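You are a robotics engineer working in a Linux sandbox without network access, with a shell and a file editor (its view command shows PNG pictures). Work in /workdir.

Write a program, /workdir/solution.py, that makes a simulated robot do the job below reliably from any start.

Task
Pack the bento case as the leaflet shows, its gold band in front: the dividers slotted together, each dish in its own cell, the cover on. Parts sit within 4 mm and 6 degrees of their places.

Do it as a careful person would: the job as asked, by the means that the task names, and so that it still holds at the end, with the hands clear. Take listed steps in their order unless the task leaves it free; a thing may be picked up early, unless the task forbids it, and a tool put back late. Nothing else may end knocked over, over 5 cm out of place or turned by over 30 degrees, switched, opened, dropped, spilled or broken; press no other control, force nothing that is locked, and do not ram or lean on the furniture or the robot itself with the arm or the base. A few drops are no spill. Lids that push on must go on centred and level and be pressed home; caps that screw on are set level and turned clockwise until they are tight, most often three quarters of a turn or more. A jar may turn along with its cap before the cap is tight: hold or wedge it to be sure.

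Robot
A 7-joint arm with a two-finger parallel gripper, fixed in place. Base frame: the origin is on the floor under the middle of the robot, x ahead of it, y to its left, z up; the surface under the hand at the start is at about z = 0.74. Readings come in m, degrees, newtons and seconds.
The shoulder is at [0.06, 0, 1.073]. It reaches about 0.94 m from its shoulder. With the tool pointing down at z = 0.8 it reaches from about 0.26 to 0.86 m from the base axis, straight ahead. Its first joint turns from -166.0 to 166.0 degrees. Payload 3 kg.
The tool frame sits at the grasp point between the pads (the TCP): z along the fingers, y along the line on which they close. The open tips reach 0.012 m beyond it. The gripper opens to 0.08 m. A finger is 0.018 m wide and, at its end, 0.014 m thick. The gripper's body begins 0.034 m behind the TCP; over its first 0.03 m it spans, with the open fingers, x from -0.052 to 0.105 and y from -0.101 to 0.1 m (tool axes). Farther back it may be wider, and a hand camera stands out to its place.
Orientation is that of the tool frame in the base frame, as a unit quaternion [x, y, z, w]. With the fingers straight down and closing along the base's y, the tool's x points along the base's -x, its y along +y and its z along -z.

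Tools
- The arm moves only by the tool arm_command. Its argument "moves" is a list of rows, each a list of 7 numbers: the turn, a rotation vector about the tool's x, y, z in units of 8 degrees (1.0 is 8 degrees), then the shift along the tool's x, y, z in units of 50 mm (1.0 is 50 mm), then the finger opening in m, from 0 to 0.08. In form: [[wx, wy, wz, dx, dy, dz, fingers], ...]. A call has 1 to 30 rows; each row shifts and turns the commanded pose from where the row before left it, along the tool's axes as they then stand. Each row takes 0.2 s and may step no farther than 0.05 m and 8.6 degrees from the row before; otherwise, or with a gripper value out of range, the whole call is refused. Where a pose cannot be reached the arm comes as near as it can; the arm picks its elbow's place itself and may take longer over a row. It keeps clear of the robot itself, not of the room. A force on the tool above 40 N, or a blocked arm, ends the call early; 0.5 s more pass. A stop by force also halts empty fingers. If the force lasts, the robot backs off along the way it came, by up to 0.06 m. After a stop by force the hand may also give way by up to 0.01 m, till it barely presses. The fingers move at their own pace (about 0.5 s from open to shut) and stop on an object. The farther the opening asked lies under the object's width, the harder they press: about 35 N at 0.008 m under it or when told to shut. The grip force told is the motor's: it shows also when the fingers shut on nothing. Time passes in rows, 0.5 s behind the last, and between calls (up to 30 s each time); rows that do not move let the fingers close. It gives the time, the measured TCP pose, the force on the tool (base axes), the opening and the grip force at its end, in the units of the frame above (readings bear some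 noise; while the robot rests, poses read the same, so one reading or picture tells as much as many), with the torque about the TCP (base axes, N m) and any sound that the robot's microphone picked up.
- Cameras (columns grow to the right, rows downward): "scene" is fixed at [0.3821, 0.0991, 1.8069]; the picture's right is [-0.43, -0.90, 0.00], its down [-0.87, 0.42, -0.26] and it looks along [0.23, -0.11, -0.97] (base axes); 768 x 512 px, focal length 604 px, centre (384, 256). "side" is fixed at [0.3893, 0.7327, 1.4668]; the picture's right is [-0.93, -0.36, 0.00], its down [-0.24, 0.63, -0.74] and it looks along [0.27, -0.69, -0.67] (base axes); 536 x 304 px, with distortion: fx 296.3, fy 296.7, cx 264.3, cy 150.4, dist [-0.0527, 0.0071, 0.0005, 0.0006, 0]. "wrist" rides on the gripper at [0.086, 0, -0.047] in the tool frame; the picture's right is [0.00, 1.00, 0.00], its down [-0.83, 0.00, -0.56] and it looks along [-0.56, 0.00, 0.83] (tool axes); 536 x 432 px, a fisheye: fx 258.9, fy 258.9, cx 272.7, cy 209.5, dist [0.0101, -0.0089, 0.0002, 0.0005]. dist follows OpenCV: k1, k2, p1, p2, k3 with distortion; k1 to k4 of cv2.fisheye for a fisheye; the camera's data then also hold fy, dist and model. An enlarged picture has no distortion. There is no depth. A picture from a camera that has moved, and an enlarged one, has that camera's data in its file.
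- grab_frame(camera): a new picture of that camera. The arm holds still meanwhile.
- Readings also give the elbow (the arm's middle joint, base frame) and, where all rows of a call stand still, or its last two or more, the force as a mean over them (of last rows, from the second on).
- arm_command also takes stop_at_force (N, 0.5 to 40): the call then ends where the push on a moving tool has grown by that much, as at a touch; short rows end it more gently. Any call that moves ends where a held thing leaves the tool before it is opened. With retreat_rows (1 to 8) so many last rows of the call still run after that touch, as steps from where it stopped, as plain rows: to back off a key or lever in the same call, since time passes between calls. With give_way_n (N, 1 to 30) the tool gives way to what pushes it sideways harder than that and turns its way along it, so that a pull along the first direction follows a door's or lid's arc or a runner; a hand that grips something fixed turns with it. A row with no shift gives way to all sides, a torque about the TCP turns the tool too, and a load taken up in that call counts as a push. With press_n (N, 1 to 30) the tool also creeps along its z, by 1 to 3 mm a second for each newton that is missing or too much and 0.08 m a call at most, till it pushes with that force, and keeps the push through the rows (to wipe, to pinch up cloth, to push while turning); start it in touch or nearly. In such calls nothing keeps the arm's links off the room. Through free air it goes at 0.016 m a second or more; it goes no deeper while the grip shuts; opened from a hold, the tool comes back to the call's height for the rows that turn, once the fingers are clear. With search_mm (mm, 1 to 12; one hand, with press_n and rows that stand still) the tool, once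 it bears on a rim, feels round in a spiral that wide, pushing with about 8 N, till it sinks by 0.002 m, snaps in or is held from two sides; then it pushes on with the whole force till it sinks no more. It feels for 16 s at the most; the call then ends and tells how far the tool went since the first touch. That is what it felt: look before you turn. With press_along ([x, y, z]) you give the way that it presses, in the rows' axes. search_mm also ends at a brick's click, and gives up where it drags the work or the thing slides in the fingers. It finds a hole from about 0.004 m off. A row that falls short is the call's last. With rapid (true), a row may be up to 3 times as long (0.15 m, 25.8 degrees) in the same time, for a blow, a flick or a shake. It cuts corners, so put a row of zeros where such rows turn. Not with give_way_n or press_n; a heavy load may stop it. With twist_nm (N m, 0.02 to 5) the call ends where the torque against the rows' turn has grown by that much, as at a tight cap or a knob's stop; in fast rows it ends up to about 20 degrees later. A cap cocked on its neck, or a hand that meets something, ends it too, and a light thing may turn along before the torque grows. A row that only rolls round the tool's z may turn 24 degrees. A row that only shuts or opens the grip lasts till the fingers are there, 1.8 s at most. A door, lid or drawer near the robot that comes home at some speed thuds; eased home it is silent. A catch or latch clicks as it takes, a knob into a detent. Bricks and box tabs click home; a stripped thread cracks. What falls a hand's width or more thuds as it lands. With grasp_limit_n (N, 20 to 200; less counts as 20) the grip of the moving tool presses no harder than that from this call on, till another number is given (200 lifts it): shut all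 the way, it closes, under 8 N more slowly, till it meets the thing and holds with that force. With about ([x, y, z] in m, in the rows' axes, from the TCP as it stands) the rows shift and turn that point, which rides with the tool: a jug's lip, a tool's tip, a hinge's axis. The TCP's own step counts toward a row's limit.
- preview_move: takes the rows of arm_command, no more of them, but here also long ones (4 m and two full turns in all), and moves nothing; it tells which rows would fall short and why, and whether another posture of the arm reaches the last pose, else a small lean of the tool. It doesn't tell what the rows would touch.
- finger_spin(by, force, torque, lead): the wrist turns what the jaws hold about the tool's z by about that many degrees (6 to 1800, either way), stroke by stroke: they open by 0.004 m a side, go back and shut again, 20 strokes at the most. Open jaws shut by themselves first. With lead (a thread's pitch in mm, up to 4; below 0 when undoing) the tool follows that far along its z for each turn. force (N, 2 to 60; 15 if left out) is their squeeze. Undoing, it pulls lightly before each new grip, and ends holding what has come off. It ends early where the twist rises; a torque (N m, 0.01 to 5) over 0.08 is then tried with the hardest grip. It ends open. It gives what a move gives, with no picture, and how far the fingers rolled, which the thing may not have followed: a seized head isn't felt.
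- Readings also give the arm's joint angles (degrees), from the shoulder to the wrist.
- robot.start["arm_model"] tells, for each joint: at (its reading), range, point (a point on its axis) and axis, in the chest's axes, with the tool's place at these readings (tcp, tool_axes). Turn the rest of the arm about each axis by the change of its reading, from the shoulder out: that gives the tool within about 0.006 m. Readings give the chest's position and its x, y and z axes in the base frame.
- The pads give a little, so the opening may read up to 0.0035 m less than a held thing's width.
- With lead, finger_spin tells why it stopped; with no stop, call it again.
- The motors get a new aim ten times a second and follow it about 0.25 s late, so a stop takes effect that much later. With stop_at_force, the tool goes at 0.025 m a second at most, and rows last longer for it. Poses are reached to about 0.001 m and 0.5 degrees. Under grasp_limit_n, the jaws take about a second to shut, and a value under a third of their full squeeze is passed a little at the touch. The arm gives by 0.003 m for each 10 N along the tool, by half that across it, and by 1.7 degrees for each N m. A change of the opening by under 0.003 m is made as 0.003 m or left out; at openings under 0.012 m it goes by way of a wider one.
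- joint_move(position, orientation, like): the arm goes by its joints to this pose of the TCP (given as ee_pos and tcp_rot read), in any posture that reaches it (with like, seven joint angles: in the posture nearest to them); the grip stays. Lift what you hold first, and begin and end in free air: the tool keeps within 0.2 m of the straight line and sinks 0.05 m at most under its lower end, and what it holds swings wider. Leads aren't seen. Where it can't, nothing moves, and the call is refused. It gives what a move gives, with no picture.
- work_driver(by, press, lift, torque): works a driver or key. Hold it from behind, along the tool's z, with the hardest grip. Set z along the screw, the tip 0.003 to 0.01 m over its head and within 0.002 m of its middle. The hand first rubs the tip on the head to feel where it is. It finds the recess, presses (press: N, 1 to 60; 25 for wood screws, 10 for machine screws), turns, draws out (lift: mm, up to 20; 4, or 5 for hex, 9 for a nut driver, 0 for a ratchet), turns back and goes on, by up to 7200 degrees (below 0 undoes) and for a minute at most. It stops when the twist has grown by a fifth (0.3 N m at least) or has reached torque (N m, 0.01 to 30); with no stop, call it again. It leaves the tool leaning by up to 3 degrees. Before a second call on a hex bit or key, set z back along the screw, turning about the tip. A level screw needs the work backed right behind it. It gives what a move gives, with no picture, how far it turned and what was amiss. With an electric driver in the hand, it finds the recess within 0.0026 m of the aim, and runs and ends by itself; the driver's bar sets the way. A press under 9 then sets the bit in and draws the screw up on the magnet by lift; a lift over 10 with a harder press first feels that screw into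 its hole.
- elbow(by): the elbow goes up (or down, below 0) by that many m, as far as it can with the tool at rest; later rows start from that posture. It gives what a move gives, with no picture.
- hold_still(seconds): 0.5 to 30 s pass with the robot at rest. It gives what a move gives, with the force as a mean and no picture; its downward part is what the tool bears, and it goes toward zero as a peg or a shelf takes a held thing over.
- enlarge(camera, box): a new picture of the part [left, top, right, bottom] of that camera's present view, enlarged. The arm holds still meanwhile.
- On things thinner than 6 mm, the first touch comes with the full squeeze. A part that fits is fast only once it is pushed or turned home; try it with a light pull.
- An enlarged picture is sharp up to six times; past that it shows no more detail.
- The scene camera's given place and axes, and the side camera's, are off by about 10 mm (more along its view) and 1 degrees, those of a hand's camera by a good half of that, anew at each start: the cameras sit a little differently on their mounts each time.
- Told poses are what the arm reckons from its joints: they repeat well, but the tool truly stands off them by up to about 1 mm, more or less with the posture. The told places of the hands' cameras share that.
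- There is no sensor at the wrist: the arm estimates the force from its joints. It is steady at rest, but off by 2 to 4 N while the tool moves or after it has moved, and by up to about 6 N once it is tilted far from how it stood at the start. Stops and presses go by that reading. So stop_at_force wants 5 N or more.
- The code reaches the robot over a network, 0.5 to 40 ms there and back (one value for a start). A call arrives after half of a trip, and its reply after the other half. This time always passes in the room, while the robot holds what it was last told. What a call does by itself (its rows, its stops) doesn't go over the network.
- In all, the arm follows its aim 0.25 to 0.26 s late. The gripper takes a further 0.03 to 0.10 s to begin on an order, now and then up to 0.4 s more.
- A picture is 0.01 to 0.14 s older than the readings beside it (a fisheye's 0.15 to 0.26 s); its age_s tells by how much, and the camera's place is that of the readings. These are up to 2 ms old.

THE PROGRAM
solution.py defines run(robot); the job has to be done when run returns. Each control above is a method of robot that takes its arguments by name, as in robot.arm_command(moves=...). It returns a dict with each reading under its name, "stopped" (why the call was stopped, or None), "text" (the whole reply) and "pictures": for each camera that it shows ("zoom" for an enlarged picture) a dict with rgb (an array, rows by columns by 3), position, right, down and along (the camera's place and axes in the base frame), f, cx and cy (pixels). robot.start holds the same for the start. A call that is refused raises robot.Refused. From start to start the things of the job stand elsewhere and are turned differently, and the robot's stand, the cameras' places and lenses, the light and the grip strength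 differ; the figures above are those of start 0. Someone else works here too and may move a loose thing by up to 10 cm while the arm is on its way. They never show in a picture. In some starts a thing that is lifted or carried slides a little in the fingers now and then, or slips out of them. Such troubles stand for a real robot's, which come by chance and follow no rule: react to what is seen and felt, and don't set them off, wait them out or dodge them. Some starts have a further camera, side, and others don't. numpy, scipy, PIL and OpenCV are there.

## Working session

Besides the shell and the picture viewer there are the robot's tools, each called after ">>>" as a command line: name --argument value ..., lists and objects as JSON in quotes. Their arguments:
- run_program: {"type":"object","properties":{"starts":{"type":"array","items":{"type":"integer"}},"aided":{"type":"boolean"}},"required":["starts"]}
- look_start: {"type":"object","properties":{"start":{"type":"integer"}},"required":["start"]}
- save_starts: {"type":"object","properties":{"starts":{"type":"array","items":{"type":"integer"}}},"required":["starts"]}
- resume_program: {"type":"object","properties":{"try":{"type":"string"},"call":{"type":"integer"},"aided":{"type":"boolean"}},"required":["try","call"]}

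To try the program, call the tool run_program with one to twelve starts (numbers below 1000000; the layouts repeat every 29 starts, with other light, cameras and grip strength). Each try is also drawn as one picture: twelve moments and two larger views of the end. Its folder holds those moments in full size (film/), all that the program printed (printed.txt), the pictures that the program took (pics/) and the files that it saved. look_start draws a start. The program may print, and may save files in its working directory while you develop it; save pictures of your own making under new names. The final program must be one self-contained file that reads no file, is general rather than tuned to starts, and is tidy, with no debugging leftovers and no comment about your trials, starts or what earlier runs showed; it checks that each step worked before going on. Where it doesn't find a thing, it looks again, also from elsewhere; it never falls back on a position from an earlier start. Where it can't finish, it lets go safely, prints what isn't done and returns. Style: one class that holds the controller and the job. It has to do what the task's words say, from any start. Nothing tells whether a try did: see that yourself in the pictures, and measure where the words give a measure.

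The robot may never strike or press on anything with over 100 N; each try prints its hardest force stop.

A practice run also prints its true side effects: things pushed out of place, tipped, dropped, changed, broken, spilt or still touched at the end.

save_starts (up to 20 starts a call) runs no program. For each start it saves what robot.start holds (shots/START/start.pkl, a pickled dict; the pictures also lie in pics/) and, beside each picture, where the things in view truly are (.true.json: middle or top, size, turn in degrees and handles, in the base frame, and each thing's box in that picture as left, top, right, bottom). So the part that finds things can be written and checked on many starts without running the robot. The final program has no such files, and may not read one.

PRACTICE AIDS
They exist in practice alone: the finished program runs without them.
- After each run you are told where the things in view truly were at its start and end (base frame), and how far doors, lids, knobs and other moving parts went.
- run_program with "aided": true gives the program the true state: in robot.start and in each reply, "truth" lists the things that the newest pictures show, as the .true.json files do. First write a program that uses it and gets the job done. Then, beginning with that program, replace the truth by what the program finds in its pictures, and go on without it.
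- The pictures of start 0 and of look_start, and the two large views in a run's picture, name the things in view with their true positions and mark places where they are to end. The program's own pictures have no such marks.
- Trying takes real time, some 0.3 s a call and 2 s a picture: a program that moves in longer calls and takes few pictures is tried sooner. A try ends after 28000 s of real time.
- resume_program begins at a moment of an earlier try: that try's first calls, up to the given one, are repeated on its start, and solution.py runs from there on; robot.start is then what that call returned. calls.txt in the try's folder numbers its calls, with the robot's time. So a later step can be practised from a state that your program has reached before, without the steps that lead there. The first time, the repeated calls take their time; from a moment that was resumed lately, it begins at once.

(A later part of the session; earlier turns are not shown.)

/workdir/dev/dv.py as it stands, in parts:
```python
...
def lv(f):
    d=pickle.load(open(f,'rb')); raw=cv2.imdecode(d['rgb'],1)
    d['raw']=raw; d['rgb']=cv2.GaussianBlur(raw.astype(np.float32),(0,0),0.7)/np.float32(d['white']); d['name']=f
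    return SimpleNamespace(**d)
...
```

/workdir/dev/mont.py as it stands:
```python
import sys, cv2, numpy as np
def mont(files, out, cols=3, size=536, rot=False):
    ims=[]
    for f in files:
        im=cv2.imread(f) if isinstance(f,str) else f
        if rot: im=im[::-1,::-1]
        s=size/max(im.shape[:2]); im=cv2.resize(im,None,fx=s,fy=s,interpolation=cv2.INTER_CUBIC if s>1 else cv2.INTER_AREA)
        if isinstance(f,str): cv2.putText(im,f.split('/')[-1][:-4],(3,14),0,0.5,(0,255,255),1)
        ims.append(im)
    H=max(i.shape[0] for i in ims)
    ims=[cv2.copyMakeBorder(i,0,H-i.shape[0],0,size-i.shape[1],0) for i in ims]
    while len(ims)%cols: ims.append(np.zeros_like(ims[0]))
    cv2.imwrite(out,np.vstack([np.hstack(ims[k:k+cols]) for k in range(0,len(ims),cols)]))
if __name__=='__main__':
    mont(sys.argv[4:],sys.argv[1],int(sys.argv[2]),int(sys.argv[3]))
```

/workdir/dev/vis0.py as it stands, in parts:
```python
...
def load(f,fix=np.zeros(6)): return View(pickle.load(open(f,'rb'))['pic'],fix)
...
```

View /workdir/tmp/a.png

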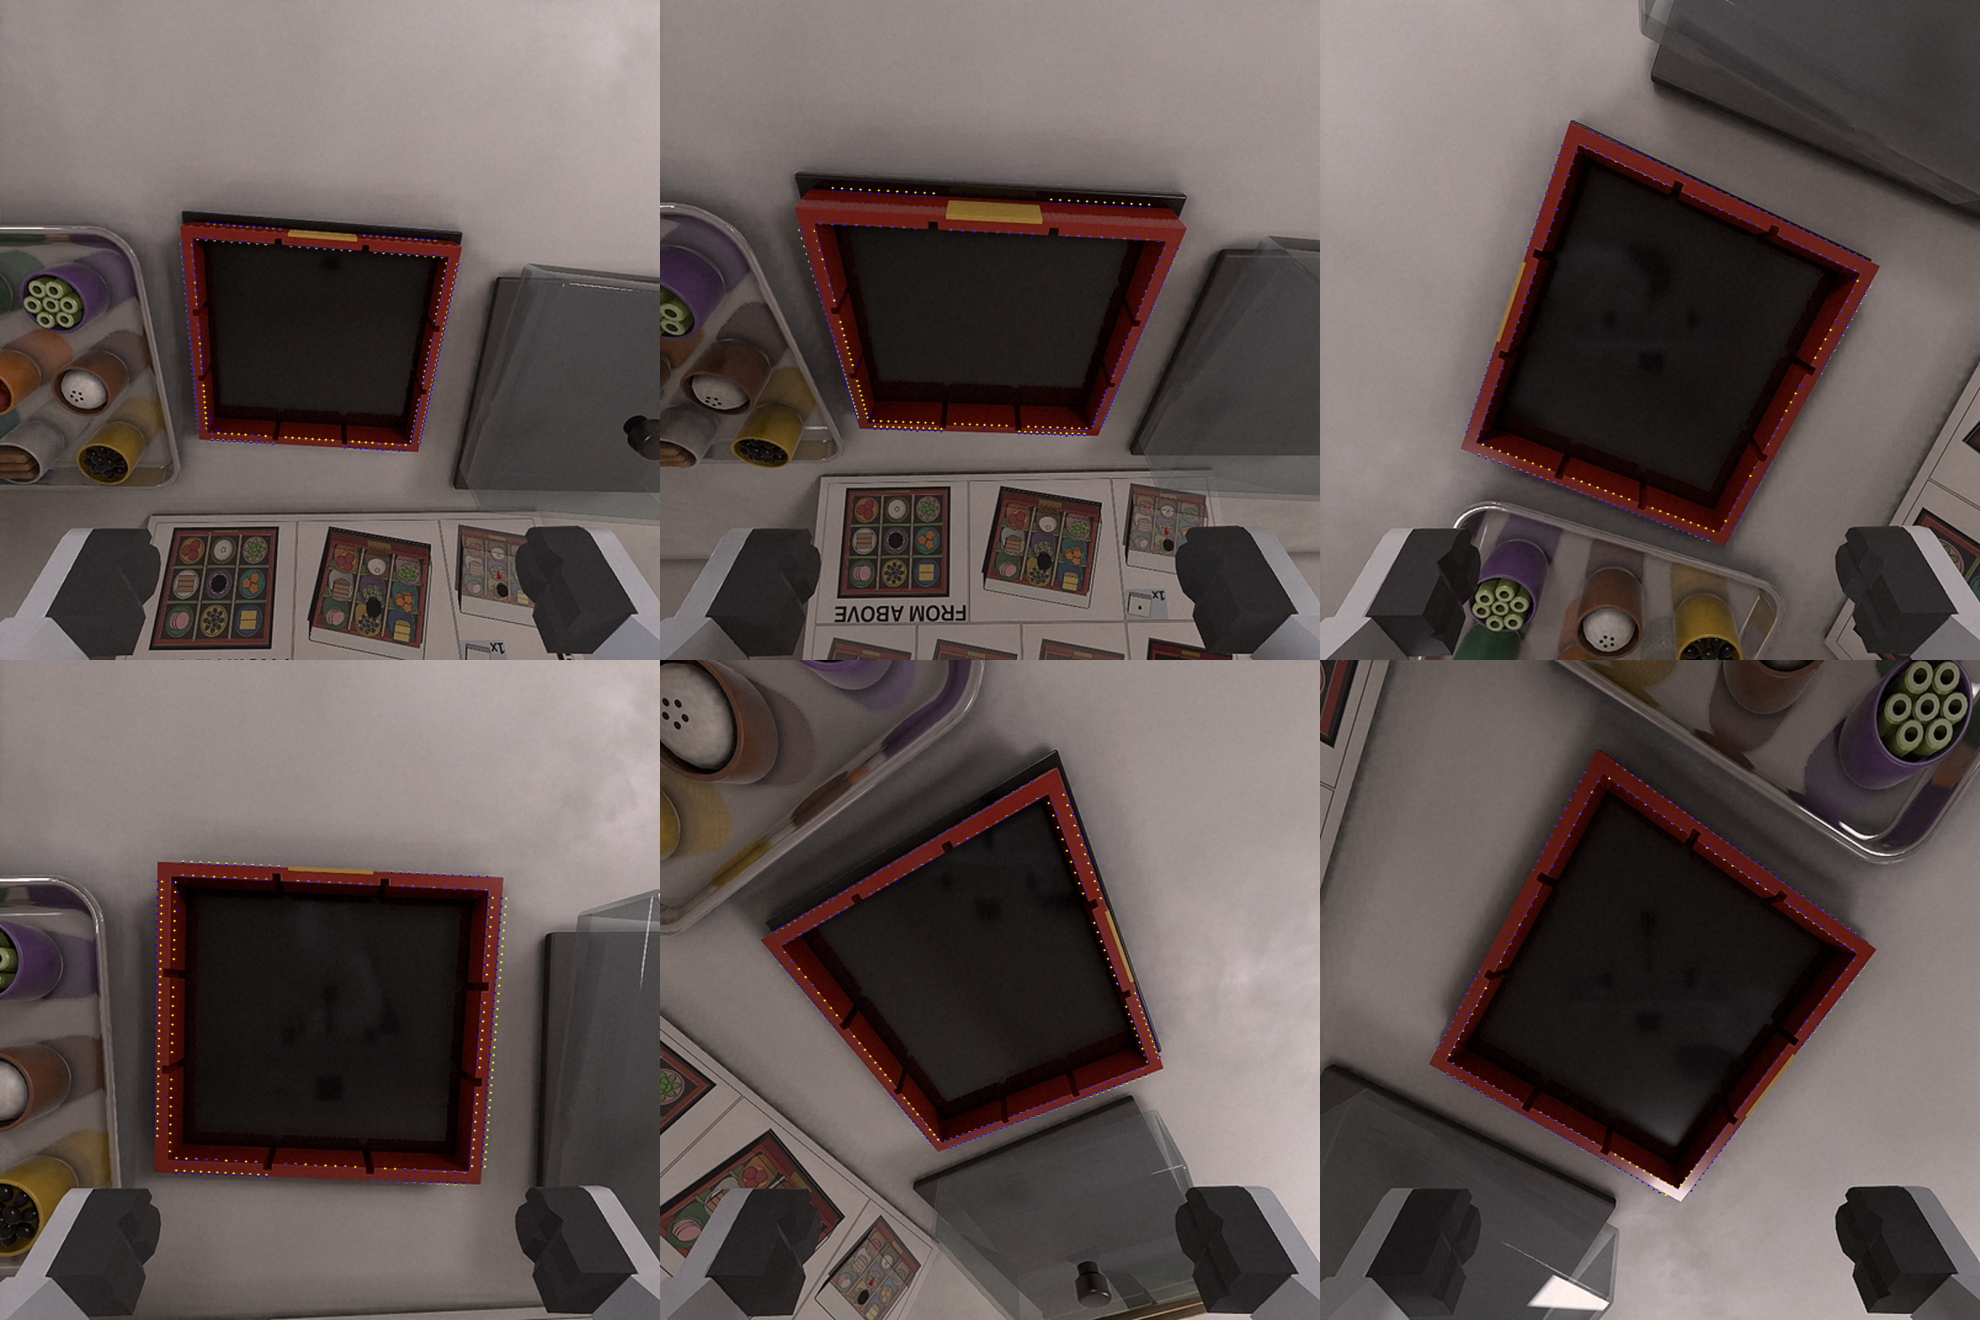

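```bash
cd /workdir; cat src/a_geom.py
```

```text
"""Packs the bento case: four dividers, nine dishes and the cover."""
import math
from types import SimpleNamespace

import cv2
import numpy as np
from scipy.ndimage import map_coordinates, maximum_filter
from scipy.optimize import linear_sum_assignment
from scipy.spatial.transform import Rotation

DEG = math.pi / 180
X, Y, Z = np.eye(3)

# The arm (m).
SHOULDER = np.array([0.06, 0.0, 1.073])
WRIST_BACK, WRIST_ASIDE = 0.207, 0.088   # from the TCP to the wrist's centre
STRETCH = 0.706                          # shoulder to wrist with the elbow still bent
TURN_RANGE = (-105 * DEG, 190 * DEG)     # of the hand against the arm's own bearing
TIP = 0.012                              # the finger tips reach this far beyond the TCP
TABLE = 0.74

# The case. Its frame lies in the middle of the walls' top, the gold band on the -y side.
CASE_TOP, CASE_DEPTH = 0.032, 0.026
CASE_OUTER, CASE_INNER = (0.0968, 0.0893), (0.0892, 0.0817)
SLOTS = (0.03033, 0.02783)
BAND = 0.024


# ---------------------------------------------------------------- geometry

def pose(place=(0, 0, 0), yaw=0.0):
    """A level 4x4 pose."""
    c, s = math.cos(yaw), math.sin(yaw)
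    return np.array([[c, -s, 0, place[0]], [s, c, 0, place[1]], [0, 0, 1, place[2]], [0, 0, 0, 1.0]])


def nudge(six):
    """The pose made of a shift and a rotation vector."""
    out = np.eye(4)
    out[:3, :3], out[:3, 3] = cv2.Rodrigues(np.array(six[3:6], float))[0], six[:3]
    return out


def six_of(frame):
    return np.r_[frame[:3, 3], Rotation.from_matrix(frame[:3, :3]).as_rotvec()]


def apply(frame, points):
    return np.asarray(points) @ frame[:3, :3].T + frame[:3, 3]


def inv(frame):
    return np.linalg.inv(frame)


def shifted(frame, by):
    return pose(by) @ frame


def at_height(frame, z):
    return shifted(frame, (z - frame[2, 3]) * Z)


def yaw_of(frame):
    return math.atan2(-frame[0, 1], frame[1, 1])


def wrap(angle, period=2 * math.pi):
    return (angle + period / 2) % period - period / 2


def gap(a, b):
    """The level distance between two poses."""
    return math.hypot(*(a[:2, 3] - b[:2, 3]))


def bearing(place):
    return math.atan2(place[1] - SHOULDER[1], place[0] - SHOULDER[0])


def hand(place, heading, lean=0.0):
    """The tool pointing down, its camera looking along heading, its fingers leaning that way."""
    return pose(place, heading) @ nudge([0, 0, 0, 0, math.pi - lean, 0])


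def wrist_turn(tool):
    """The hand's heading against the arm's bearing, within the last joint's range."""
    middle = sum(TURN_RANGE) / 2
    return middle + wrap(yaw_of(tool) - bearing(tool[:3, 3]) - middle)


def reachable(tool, margin=0.0):
    axis = tool[:3, 2]
    arm = tool[:3, 3] - WRIST_BACK * axis - SHOULDER
    along = arm @ axis
    stretch = math.hypot(along, np.linalg.norm(arm - along * axis) - WRIST_ASIDE)
    return stretch < STRETCH - margin and TURN_RANGE[0] < wrist_turn(tool) < TURN_RANGE[1]


def between(start, end, shares):
    """Poses on the straight way from start to end; the wrist turns the way that its range allows."""
    yaws = [bearing(t[:3, 3]) + wrist_turn(t) for t in (start, end)]
    first, last = (pose(yaw=-yaw)[:3, :3] @ t[:3, :3] for yaw, t in zip(yaws, (start, end)))
    tilt = Rotation.from_matrix(first.T @ last).as_rotvec()
    way = []
    for share in shares:
        step = pose(start[:3, 3] + share * (end[:3, 3] - start[:3, 3]), yaws[0] + share * (yaws[1] - yaws[0]))
        step[:3, :3] = step[:3, :3] @ first @ Rotation.from_rotvec(share * tilt).as_matrix()
        way.append(step)
    return way


def solve(residuals, start, spread, scale):
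    """Robust least squares; each unknown is drawn toward zero with the given spread."""
    x, spread = np.array(start, float), np.asarray(spread, float)
    for _ in range(4):
        r = residuals(x)
        slope = np.stack([(residuals(x + 1e-6 * e) - r) / 1e-6 for e in np.eye(len(x))], 1)
        weighted = slope.T / (1 + (r / scale) ** 2)
        x -= np.linalg.solve(weighted @ slope + np.diag(spread ** -2), weighted @ r + x / spread ** 2)
    return x


# ---------------------------------------------------------------- pictures

def camera_of(picture):
    """The camera's pose as the robot tells it."""
    u, _, vt = np.linalg.svd(np.array([picture['right'], picture['down'], picture['along']], float).T)
    frame = pose(picture['position'])
    frame[:3, :3] = u @ vt
    return frame


def view_of(picture, white=(1.0, 1.0, 1.0)):
    """An enlarged (hence undistorted) picture with its colour cast taken out."""
    rgb = cv2.GaussianBlur(picture['rgb'].astype(np.float32), (0, 0), 0.7) / np.float32(white)
    told = camera_of(picture)
    return SimpleNamespace(rgb=rgb, told=told, camera=told, f=picture['f'], blockers=[],
                           centre=np.array([picture['cx'], picture['cy']]) - 0.5)


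def project(view, points):
    local = (points - view.camera[:3, 3]) @ view.camera[:3, :3]
    return view.centre + view.f * local[..., :2] / np.maximum(local[..., 2:], 1e-3)


def sample(image, pixels):
    """The picture's values at these places, NaN outside of it."""
    pixels = np.clip(pixels, -9, 9999).astype(np.float32)
    grid = pixels.reshape(-1, pixels.shape[-2], 2)
    values = cv2.remap(image, grid[..., 0], grid[..., 1], cv2.INTER_LINEAR, borderValue=(np.nan,) * 3)
    return values.reshape(pixels.shape[:-1] + image.shape[2:])


def visible(view, points):
    """Which points lie in the picture and not behind one of its blockers (pose, half sizes)."""
    pixels = project(view, points)
    seen = ((pixels > 3) & (pixels < np.array(view.rgb.shape[1::-1]) - 4)).all(-1)
    for frame, half in view.blockers:
        eye = apply(inv(frame), view.camera[:3, 3])
        ray = apply(inv(frame), points) - eye + 1e-12
        a, b = (-np.array(half) - eye) / ray, (np.array(half) - eye) / ray
        enter, leave = np.minimum(a, b).max(-1), np.maximum(a, b).min(-1)
        seen &= ~((enter < leave) & (enter < 1) & (leave > 0))
    return seen


def plan_view(view, frame, half, step):
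    """The picture laid onto the frame's xy plane, and the point that each of its cells shows."""
    ticks = np.arange(-round(half / step), round(half / step) + 1) * step
    points = apply(frame, np.stack([*np.meshgrid(ticks, ticks), np.zeros((len(ticks),) * 2)], -1))
    shrink = step * view.f / np.linalg.norm(frame[:3, 3] - view.camera[:3, 3])
    rgb = cv2.GaussianBlur(view.rgb, (0, 0), 0.4 * shrink) if shrink > 1.5 else view.rgb
    return sample(rgb, project(view, points)), points


def aim_point(view, z):
    """Where the middle of the picture meets the level z."""
    ray = view.camera[:3, :3] @ np.r_[(np.array(view.rgb.shape[1::-1]) / 2 - view.centre) / view.f, 1]
    return view.camera[:3, 3] + ray * (z - view.camera[2, 3]) / min(ray[2], -0.3)


def line(start, end, normal, count):
    """Edge samples: rows of point, tangent and outward normal."""
    start, end = np.array(start, float), np.array(end, float)
    points = start + np.linspace(0, 1, count)[:, None] * (end - start)
    return np.hstack([points, np.tile(np.r_[(end - start) / np.linalg.norm(end - start), normal], (count, 1))])


def circle(radius, z, sign=1, count=60):
    angles = np.arange(count) * 2 * math.pi / count
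    out = np.stack([np.cos(angles), np.sin(angles), np.zeros(count)], 1)
    return np.hstack([radius * out + z * Z, np.cross(Z, out), sign * out])


def find_edges(view, frame, outline, mix, reach):
    """Finds the outline's edges in the picture, at most reach pixels from where the frame puts them.

    mix weighs the colours into a value that falls outward; with None any change of colour counts.
    """
    edges = outline(apply(inv(frame), view.camera[:3, 3]))
    edges = edges[visible(view, apply(frame, edges[:, :3]))]
    if not len(edges):
        return SimpleNamespace(points=np.zeros((0, 3)), pixels=np.zeros((0, 2)), across=np.zeros((0, 2)), sought=0)
    pixels, ahead, outside = (project(view, apply(frame, edges[:, :3] + 1e-4 * d))
                              for d in (0, edges[:, 3:6], edges[:, 6:9]))
    across = (ahead - pixels)[:, ::-1] * [-1, 1]
    across *= (np.where((across * (outside - pixels)).sum(1) < 0, -1, 1) / np.linalg.norm(across, axis=1))[:, None]
    along = across[:, ::-1] * [-1, 1]
    ticks = np.arange(-reach - 1.5, reach + 1.6, 0.5)
    strip = pixels[:, None] + ticks[:, None] * across[:, None]
    profile = np.mean([sample(view.rgb, strip + k * along[:, None]) for k in (-2, -1, 0, 1, 2)], 0)
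    fall = np.nan_to_num(profile[:, :-4] - profile[:, 4:])
    fall = np.linalg.norm(fall, axis=2) if mix is None else fall @ np.float32(mix)
    best = (fall * np.exp(-0.3 * (ticks[2:-2] / reach) ** 2))[:, 1:-1].argmax(1) + 1
    before, peak, after = (fall[np.arange(len(fall)), best + k] for k in (-1, 0, 1))
    offset = ticks[2:-2][best] + np.clip(0.25 * (after - before) / np.maximum(2 * peak - before - after, 1e-3), -1, 1)
    good = peak > max(3.0, 0.15 * np.percentile(peak, 80))
    return SimpleNamespace(points=edges[good, :3], pixels=(pixels + offset[:, None] * across)[good],
                           across=across[good], sought=len(edges))


def misfit(view, frame, found):
    return ((project(view, apply(frame, found.points)) - found.pixels) * found.across).sum(1)


def fit(views, guess, outline, mix, spread, reaches):
    """Moves a thing's pose until its outline lies on the pictures' edges.

    Gives the pose and the share of the outline that the pictures bear out.
    """
    x = np.zeros(6)
    for reach in reaches:
        found = [find_edges(view, guess @ nudge(x), outline, mix, reach) for view in views]

        def residuals(six):
            return np.concatenate([misfit(v, guess @ nudge(six), f) for v, f in zip(views, found)])

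        x = solve(residuals, x, spread, max(0.5, reach / 5))
    return guess @ nudge(x), np.sum(np.abs(residuals(x)) < 1.0) / max(40, sum(f.sought for f in found))


def correlate(image, kernel):
    return cv2.filter2D(np.nan_to_num(image), -1, np.float32(kernel / kernel.sum()), borderType=cv2.BORDER_CONSTANT)


# ---------------------------------------------------------------- the case

RED = (1, -1, 0)


def case_outline(eye):
    """The red walls' edges as they show from eye."""
    edges = []
    for axis, (out, along) in enumerate(((X, Y), (Y, X))):
        length = CASE_INNER[1 - axis] - 0.004
        for side in (out, -out):
            wall, lip = side * CASE_OUTER[axis], side * CASE_INNER[axis]
            if (eye - wall) @ side > 0.01:
                wall = wall - CASE_DEPTH * Z
            outer = line(wall - length * along, wall + length * along, side, 36)
            inner = line(lip - length * along, lip + length * along, -side, 30)
            edges.append(outer[np.abs(outer[:, 0]) > BAND + 0.004] if axis else outer)
            edges.append(inner[np.abs(np.abs(inner[:, :3] @ along) - SLOTS[1 - axis]) > 0.006])
    return np.vstack(edges)


def spot_case(view, table):
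    """The best match for the red frame anywhere in the picture, and its score (1 is perfect)."""
    step = 0.003
    rgb, points = plan_view(view, pose(aim_point(view, table + CASE_TOP)), 0.6, step)
    red = np.clip(((rgb[..., 0] - rgb[..., 1:].max(-1)) / (rgb[..., 0] + 15) - 0.2) * 5, 0, 1)
    grid = np.stack([*np.meshgrid(*[np.arange(-55, 56) * step] * 2), np.zeros((111, 111))], -1)
    best = (-1.0, None)
    for yaw in np.arange(0, 180, 3) * DEG:
        beyond = (np.abs(apply(pose(yaw=-yaw), grid)[..., :2]) - CASE_OUTER).max(-1)
        score = correlate(red, np.abs(beyond + 0.004) < 0.004) - correlate(red, np.abs(beyond - 0.012) < 0.004)
        if score.max() > best[0]:
            best = (score.max(), pose(points.reshape(-1, 3)[score.argmax()], yaw))
    return best[1], best[0]


def band_lead(view, case):
    """How much more golden the case's -y wall looks than its +y wall."""
    across, height = np.meshgrid(np.linspace(-0.003, 0.003, 13), (0.0, -0.004))
    gold = []
    for side in (-1, 1):
        points = np.array([[(x, side * (CASE_OUTER[1] + d), z) for x in np.linspace(-0.02, 0.02, 15)]
                           for d, z in zip(across.flat, height.flat)])
        rgb = np.nan_to_num(sample(view.rgb, project(view, apply(case, points))))
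        gold.append(((rgb[..., 1] - rgb[..., 2]) / (rgb[..., 0] + 20)).mean(1).max())
    return gold[0] - gold[1]


def calibrate(views, case, mount):
    """Finds together how the camera sits on its mount and where the case stands."""
    spread = np.r_[[0.006] * 3, [DEG] * 3, 0.1, 0.1, 0.002, 1e-4, 1e-4, 1.0]
    x = np.r_[six_of(mount), np.zeros(6)]

    def placed(twelve):
        for view in views:
            view.camera = view.told @ nudge(twelve[:6])
        return case @ nudge(twelve[6:])

    def residuals(twelve):
        frame = placed(twelve)
        return np.concatenate([misfit(view, frame, f) for view, f in zip(views, found)])

    found = []
    for view in views:
        view.camera = view.told @ mount
        own = fit([view], case, case_outline, RED, [0.02, 0.02, 0.01, DEG, DEG, 0.1], (24, 12, 6, 3))[0]
        found.append(find_edges(view, own, case_outline, RED, 2))
    for scale in (10, 3, 1):
        x = solve(residuals, x, spread, scale)
    found = [find_edges(view, placed(x), case_outline, RED, 2.5) for view in views]
    x = solve(residuals, x, spread, 0.7)
    frame = placed(x)
    support = min(np.sum(np.abs(misfit(v, frame, f)) < 1.3) / max(40, f.sought) for v, f in zip(views, found))
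    return nudge(x[:6]), frame, support
```

```bash
cd /workdir; cat src/b_robot.py; cat dev/hook.py; cat dev/dv.py; cat dev/e4.py; cat dev/t1.py; ls runs; ls runs/008_start0 runs/007*
```

```text
class BentoPacker:
    """The controller and the job."""

    WIDE = (113, 40, 433, 360)

    def __init__(self, robot):
        self.robot = robot
        self.reading = robot.start
        self.aim = self.tool()
        self.opening = 0.08
        self.on_tool = inv(self.aim) @ camera_of(robot.start['pictures']['wrist'])
        self.mount = np.eye(4)
        self.white = np.ones(3)
        self.table = TABLE
        self.case = None

    # ------------------------------------------------------------ moving

    def tool(self):
        frame = pose(self.reading['ee_pos'])
        frame[:3, :3] = Rotation.from_quat(self.reading['tcp_rot']).as_matrix()
        return frame

    def command(self, rows, **options):
        self.reading = self.robot.arm_command(moves=[[*map(float, row), self.opening] for row in rows], **options)
        return not self.reading['stopped']

    def move(self, *targets, pace=0.04, **options):
        """Goes through the poses by straight ways, at most pace a row. False if it was stopped or fell short."""
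        way = [self.aim]
        for target in targets:
            probe = between(way[-1], target, (0.0, 0.01))
            rate = six_of(inv(probe[0]) @ probe[1]) * 100
            count = max(np.linalg.norm(rate[:3]) / pace, np.linalg.norm(rate[3:]) / (8 * DEG), 1e-6)
            steps = np.ones(math.ceil(count)) if count <= 1 else np.r_[0.5, np.ones(math.ceil(count) - 1), 0.5]
            way += between(way[-1], target, np.cumsum(steps) / steps.sum())
        steps = [six_of(inv(a) @ b) for a, b in zip(way, way[1:])]
        rows = [np.r_[step[3:] / (8 * DEG), step[:3] / 0.05] for step in steps]
        through = all(self.command(rows[k:k + 30], **options) for k in range(0, len(rows), 30))
        off = six_of(inv(way[-1]) @ self.tool())
        through = through and np.linalg.norm(off[:3]) < 0.004 and np.linalg.norm(off[3:]) < 2 * DEG
        self.aim = way[-1] if through else self.tool()
        return through

    def set_fingers(self, opening, **options):
        self.opening = float(opening)
        self.command([np.zeros(6)] * 2, **options)
        return self.reading['grip_width']

    def unfold(self, target):
        """Goes to the pose by the joints, into the posture with the elbow straight up."""
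        swing = bearing(target[:3, 3]) / DEG
        like = [swing, 5.0, 0.0, 125.0, 0.0, 50.0, -wrist_turn(target) / DEG]
        try:
            self.reading = self.robot.joint_move(position=target[:3, 3].tolist(), like=like,
                                                 orientation=Rotation.from_matrix(target[:3, :3]).as_quat().tolist())
            self.aim = target
        except self.robot.Refused:
            self.move(target)

    def travel(self, target, clear=0.15, **options):
        """Goes up to the height clear over the table, across, and down to the pose."""
        z = self.table + clear
        way = [at_height(t, z) for t in (self.aim, target) if t[2, 3] < z - 0.002]
        return self.move(*way, target, **options)

    # ------------------------------------------------------------ looking

    def snap(self, box=WIDE):
        """An enlarged picture from the wrist; the hand's own parts are marked as blockers."""
        view = view_of(self.robot.enlarge(camera='wrist', box=[int(v) for v in box])['pictures']['zoom'], self.white)
        view.camera = view.told @ self.mount
        view.tool = view.told @ inv(self.on_tool)
        half = self.reading['grip_width'] / 2
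        view.blockers = [(view.tool @ pose((0, 0, -0.06)), (0.04, 0.11, 0.028))]
        for side in (-1, 1):
            view.blockers += [(view.tool @ pose((0, side * (half + 0.007), 0)), (0.012, 0.010, 0.015)),
                              (view.tool @ pose((0, side * (half + 0.018), -0.022)), (0.014, 0.018, 0.014))]
        return view

    def viewpoint(self, place, distance, pitch, heading=None):
        """The tool's pose from which the camera looks at the place, as steeply as pitch if the arm reaches."""
        heading = bearing(place) if heading is None else heading
        slant = math.acos(self.on_tool[2, 2])
        for tilt in np.arange(pitch, 60 * DEG, 2 * DEG):
            tool = hand((0, 0, 0), heading, tilt - slant)
            tool = shifted(tool, place - apply(tool @ self.on_tool, distance * Z))
            if reachable(tool, 0.01):
                break
        return tool

    def look(self, place, distance, pitch, heading=None, box=WIDE):
        self.travel(self.viewpoint(place, distance, pitch, heading))
        return self.snap(box)

    # ------------------------------------------------------------ the case

    def rough_case(self):
        """Searches the scene camera's and the wrist's pictures for the case, from several places if need be."""
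        for swing in (None, 0, 45, -40, 20):
            if swing is not None:
                self.unfold(hand(apply(pose(SHOULDER * X, swing * DEG), (0.42, 0, self.table + 0.32)), swing * DEG))
            rows, columns = self.robot.start['pictures']['scene']['rgb'].shape[:2]
            scene = view_of(self.robot.enlarge(camera='scene', box=[0, 0, columns, rows])['pictures']['zoom'])
            case, score = max((spot_case(view, self.table) for view in (scene, self.snap())), key=lambda s: s[1])
            self.note('rough case', score, case[:3, 3])
            if score > 0.45:
                return case
        return None

    def survey_case(self):
        """Finds the case and calibrates the wrist camera on it."""
        rough = self.rough_case()
        place = rough[:3, 3]
        self.unfold(self.viewpoint(place, 0.32, 25 * DEG))
        view = self.snap()
        bright = view.rgb[:150].reshape(-1, 3)
        tint = np.median(bright[bright.max(1) < 250], 0)
        self.white = tint / tint.mean()
        view = self.snap()
        case, score = spot_case(view, self.table)
        fits = [fit([view], case @ pose(yaw=turn), case_outline, RED, [0.02, 0.02, 0.004, 1e-4, 1e-4, 0.1], (10, 5, 2))
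                for turn in (0, math.pi / 2)]
        case = max(fits, key=lambda f: f[1])[0]
        self.note('case', score, [f[1] for f in fits], self.white)
        views, ahead = [view], bearing(case[:3, 3])
        for turn, pitch, distance in ((0, 44, 0.25), (-70, 14, 0.22), (0, 4, 0.22), (60, 30, 0.24), (120, 14, 0.22)):
            views.append(self.look(case[:3, 3], distance, pitch * DEG, ahead + turn * DEG))
        self.mount, self.case, support = calibrate(views, at_height(case, self.table + CASE_TOP), self.mount)
        lead = [band_lead(v, self.case) for v in views]
        if np.median(lead) < 0:
            self.case = self.case @ pose(yaw=math.pi)
        self.table = self.case[2, 3] - CASE_TOP
        self.note('calibrated', support, six_of(self.mount) * [1e3, 1e3, 1e3, 57.3, 57.3, 57.3], self.case[:3, 3], yaw_of(self.case) / DEG, lead)

    def note(self, *what):
        print(f"[{self.reading['clock']:.0f}]", *[np.round(w, 4).tolist() if not isinstance(w, str) else w for w in what])


import pickle, time
class Rec(BentoPacker):
    count = 0
    tag = ''
    def snap(self, box=BentoPacker.WIDE):
        v = super().snap(box)
        Rec.count += 1
        d = dict(vars(v)); d['rgb'] = cv2.imencode('.png', self._raw['rgb'])[1]; d['white'] = self.white
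        d.update(truth=self._truth, case=self.case, table=self.table, clock=self.reading['clock'], width=self.reading['grip_width'])
        pickle.dump(d, open(f'v{Rec.count:03d}_{self.tag}.pkl', 'wb'))
        return v
    def __init__(self, robot):
        me = self
        class Spy:
            Refused = robot.Refused; start = robot.start
            def __getattr__(s, n): return getattr(robot, n)
            def enlarge(s, **k):
                r = robot.enlarge(**k); me._raw = r['pictures']['zoom']; me._truth = r.get('truth'); return r
            def arm_command(s, **k):
                r = robot.arm_command(**k)
                extra = [l for l in r['text'].split('\n') if not l.startswith(('clock', 'ee_pos', 'tcp_rot', 'contact_f', 'mean f', 'moment', 'grip_w', 'finger_f', 'joint', 'elbow', 'chest'))]
                if extra or me.verbose: print('   ~', r['clock'], r['ee_pos'], r['contact_force'], r['grip_width'], r['finger_force'], r['joint angles'], extra, r['stopped'])
                return r
        super().__init__(Spy())
    verbose = False
import sys, glob, pickle, importlib.util, os
import numpy as np, cv2
from types import SimpleNamespace
from mont import mont
_src=''.join(open(f).read() for f in sorted(glob.glob('/workdir/src/*.py')))
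exec(compile(_src,'src','exec'))
def lv(f):
    d=pickle.load(open(f,'rb')); raw=cv2.imdecode(d['rgb'],1)
    d['raw']=raw; d['rgb']=cv2.GaussianBlur(raw.astype(np.float32),(0,0),0.7)/np.float32(d['white']); d['name']=f
    return SimpleNamespace(**d)
def draw(v,frame,outline,found=None,s=2,im=None,col=(0,255,255)):
    if im is None: im=cv2.resize(v.raw[...,::-1],None,fx=s,fy=s,interpolation=cv2.INTER_CUBIC)
    e=outline(apply(inv(frame),v.camera[:3,3])); P=apply(frame,e[:,:3]); ok=visible(v,P)
    for p in project(v,P[ok]): cv2.circle(im,tuple(int(round(((a+.5)*s-.5)*16)) for a in p),20,col,-1,cv2.LINE_AA,4)
    if found is not None:
        for p in found.pixels: cv2.circle(im,tuple(int(round(((a+.5)*s-.5)*16)) for a in p),20,(255,0,0),-1,cv2.LINE_AA,4)
    return im
def R(x,n=2): return np.round(np.array(x,float),n).tolist()
MM=np.array([1e3,1e3,1e3,57.3,57.3,57.3])
def run(robot):
    b = Rec(robot); b.verbose = True
    T = robot.start['truth']
    print([ (t['centre'], t['yaw']) for t in T if t['name'] == 'bento case'])
    b.tag = 'cal'; b.survey_case()
    c = b.case[:3, 3]; az = bearing(c)
    for k, sw in enumerate((-28, 28)):
        b.tag = f'sweep{k}'
        p = apply(pose(SHOULDER * X, az + sw * DEG), (math.hypot(c[0] - .06, c[1]) + .05, 0, c[2]))
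        b.look(p, 0.38, 25 * DEG)
        if k == 0:
            D = [t for t in T if 'dish' in t['name']]
            m = np.mean([t['centre'] for t in D], 0); m[2] = .781
            b.tag = 'tray'; b.look(m, 0.27, 15 * DEG, box=(133, 70, 413, 350))
            for t in [D[i] for i in np.random.permutation(len(D))[:3]]:
                p = np.array(t['centre']); p[2] = .781
                b.tag = 'dish_' + t['name'].split()[0]
                b.look(p, 0.17, 20 * DEG, box=(213, 150, 333, 270))
    D = [t for t in T if 'divider' in t['name'] and 'board' not in t['name']]
    m = np.mean([t['centre'] for t in D], 0); m[2] = .773
    h = az + wrap(D[0]['yaw'] * DEG - az, math.pi)
    b.tag = 'rack'; b.look(m, 0.22, 15 * DEG, h)
    t = [t for t in T if 'cover' in t['name']][0]
    p = np.array(t['centre']); p[2] = .805
    b.tag = 'cover0'; b.look(p, 0.25, 8 * DEG, h)
    b.tag = 'cover1'; b.look(p, 0.25, 15 * DEG, h + 90 * DEG)
    b.tag = 'cover2'; b.look(p, 0.25, 35 * DEG, h + 40 * DEG)
    pickle.dump(T, open('truth.pkl', 'wb'))
from dv import *
ims=[]
for d,c0 in (('008_start0',pose((.633,-.018,.772),-95*DEG)),('008_start23',pose((.496,.472,.772),-43*DEG))):
    V=[lv(f) for f in sorted(glob.glob(f'/workdir/runs/{d}/v*_cal.pkl'))][-6:]
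    for v in V:
        own,s=fit([v],c0,case_outline,RED,[0.02,0.02,0.01,DEG,DEG,0.1],(24,12,6,3))
        print(R(six_of(inv(c0)@own)*MM),s)
    m,c,s=calibrate(V,c0,np.eye(4)); print(R(six_of(m)*MM),R(six_of(c)*MM),s)
    if not ims:
      for v in V: ims.append(draw(v,c,case_outline,find_edges(v,c,case_outline,RED,2.5)))
mont(ims,'/workdir/tmp/a.png',3,660)
003_start16
004_start23
005_start3
006_start3
007_start3
008_start0
008_start23
runs/007_start3:
c0.pkl
c0.png
c0z.pkl
c0z.png
calls.txt
d0.pkl
d0.png
d0z.pkl
d0z.png
d0zz.pkl
d0zz.png
d1.pkl
d1.png
d1z.pkl
d1z.png
d1zz.pkl
d1zz.png
d2.pkl
d2.png
d2z.pkl
d2z.png
d2zz.pkl
d2zz.png
d3.pkl
d3.png
d3z.pkl
d3z.png
d3zz.pkl
d3zz.png
d4.pkl
d4.png
d4z.pkl
d4z.png
d4zz.pkl
d4zz.png
d5.pkl
d5.png
d5z.pkl
d5z.png
d5zz.pkl
d5zz.png
d6.pkl
d6.png
d6z.pkl
d6z.png
d6zz.pkl
d6zz.png
d7.pkl
d7.png
d7z.pkl
d7z.png
d7zz.pkl
d7zz.png
f0.pkl
f0.png
f0z.pkl
f0z.png
f12.pkl
f12.png
f12z.pkl
f12z.png
f20.pkl
f20.png
f20z.pkl
f20z.png
f50.pkl
f50.png
f50z.pkl
f50z.png
f80.pkl
f80.png
f80z.pkl
f80z.png
film
film.png
pics
printed.txt
solution.py
t0.pkl
t0.png
t0z.pkl
t0z.png
t0zz.pkl
t0zz.png
t1.pkl
t1.png
t1z.pkl
t1z.png
t1zz.pkl
t1zz.png
t2.pkl
t2.png
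t2z.pkl
t2z.png
t2zz.pkl
t2zz.png

runs/008_start0:
calls.txt
film
film.png
pics
printed.txt
solution.py
truth.pkl
v001_cal.pkl
v002_cal.pkl
v003_cal.pkl
v004_cal.pkl
v005_cal.pkl
v006_cal.pkl
v007_cal.pkl
v008_cal.pkl
v009_sweep0.pkl
v010_tray.pkl
v011_dish_blue.pkl
v012_dish_orange.pkl
v013_dish_brown.pkl
v014_sweep1.pkl
v015_rack.pkl
v016_cover0.pkl
v017_cover1.pkl
v018_cover2.pkl
```

```bash
cd /workdir/dev; cat > t0.py <<'E'
from dv import *
V=[lv(f) for f in sorted(glob.glob('/workdir/runs/008_start0/v*.pkl'))]
mont([v.raw[...,::-1].copy() for v in V[2:]],'/workdir/tmp/a.png',4,480)
print([t for t in pickle.load(open('/workdir/runs/008_start0/truth.pkl','rb'))][:3])
E
python t0.py; cat mont.py
```

```text
[{'name': 'bento case', 'centre': [0.633, -0.018, 0.756], 'size': [0.21, 0.195, 0.032], 'yaw': -95.0, 'tilt': 0, 'foot_top_z': [0.74, 0.772]}, {'name': 'long green divider', 'centre': [0.698, 0.395, 0.761], 'size': [0.186, 0.004, 0.024], 'yaw': -2.0, 'tilt': 0, 'foot_top_z': [0.749, 0.773]}, {'name': 'short pale divider', 'centre': [0.699, 0.449, 0.761], 'size': [0.171, 0.004, 0.024], 'yaw': -2.0, 'tilt': 0, 'foot_top_z': [0.749, 0.773]}]
import sys, cv2, numpy as np
def mont(files, out, cols=3, size=536, rot=False):
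    ims=[]
    for f in files:
        im=cv2.imread(f) if isinstance(f,str) else f
        if rot: im=im[::-1,::-1]
        s=size/max(im.shape[:2]); im=cv2.resize(im,None,fx=s,fy=s,interpolation=cv2.INTER_CUBIC if s>1 else cv2.INTER_AREA)
        if isinstance(f,str): cv2.putText(im,f.split('/')[-1][:-4],(3,14),0,0.5,(0,255,255),1)
        ims.append(im)
    H=max(i.shape[0] for i in ims)
    ims=[cv2.copyMakeBorder(i,0,H-i.shape[0],0,size-i.shape[1],0) for i in ims]
    while len(ims)%cols: ims.append(np.zeros_like(ims[0]))
    cv2.imwrite(out,np.vstack([np.hstack(ims[k:k+cols]) for k in range(0,len(ims),cols)]))
if __name__=='__main__':
    mont(sys.argv[4:],sys.argv[1],int(sys.argv[2]),int(sys.argv[3]))
```

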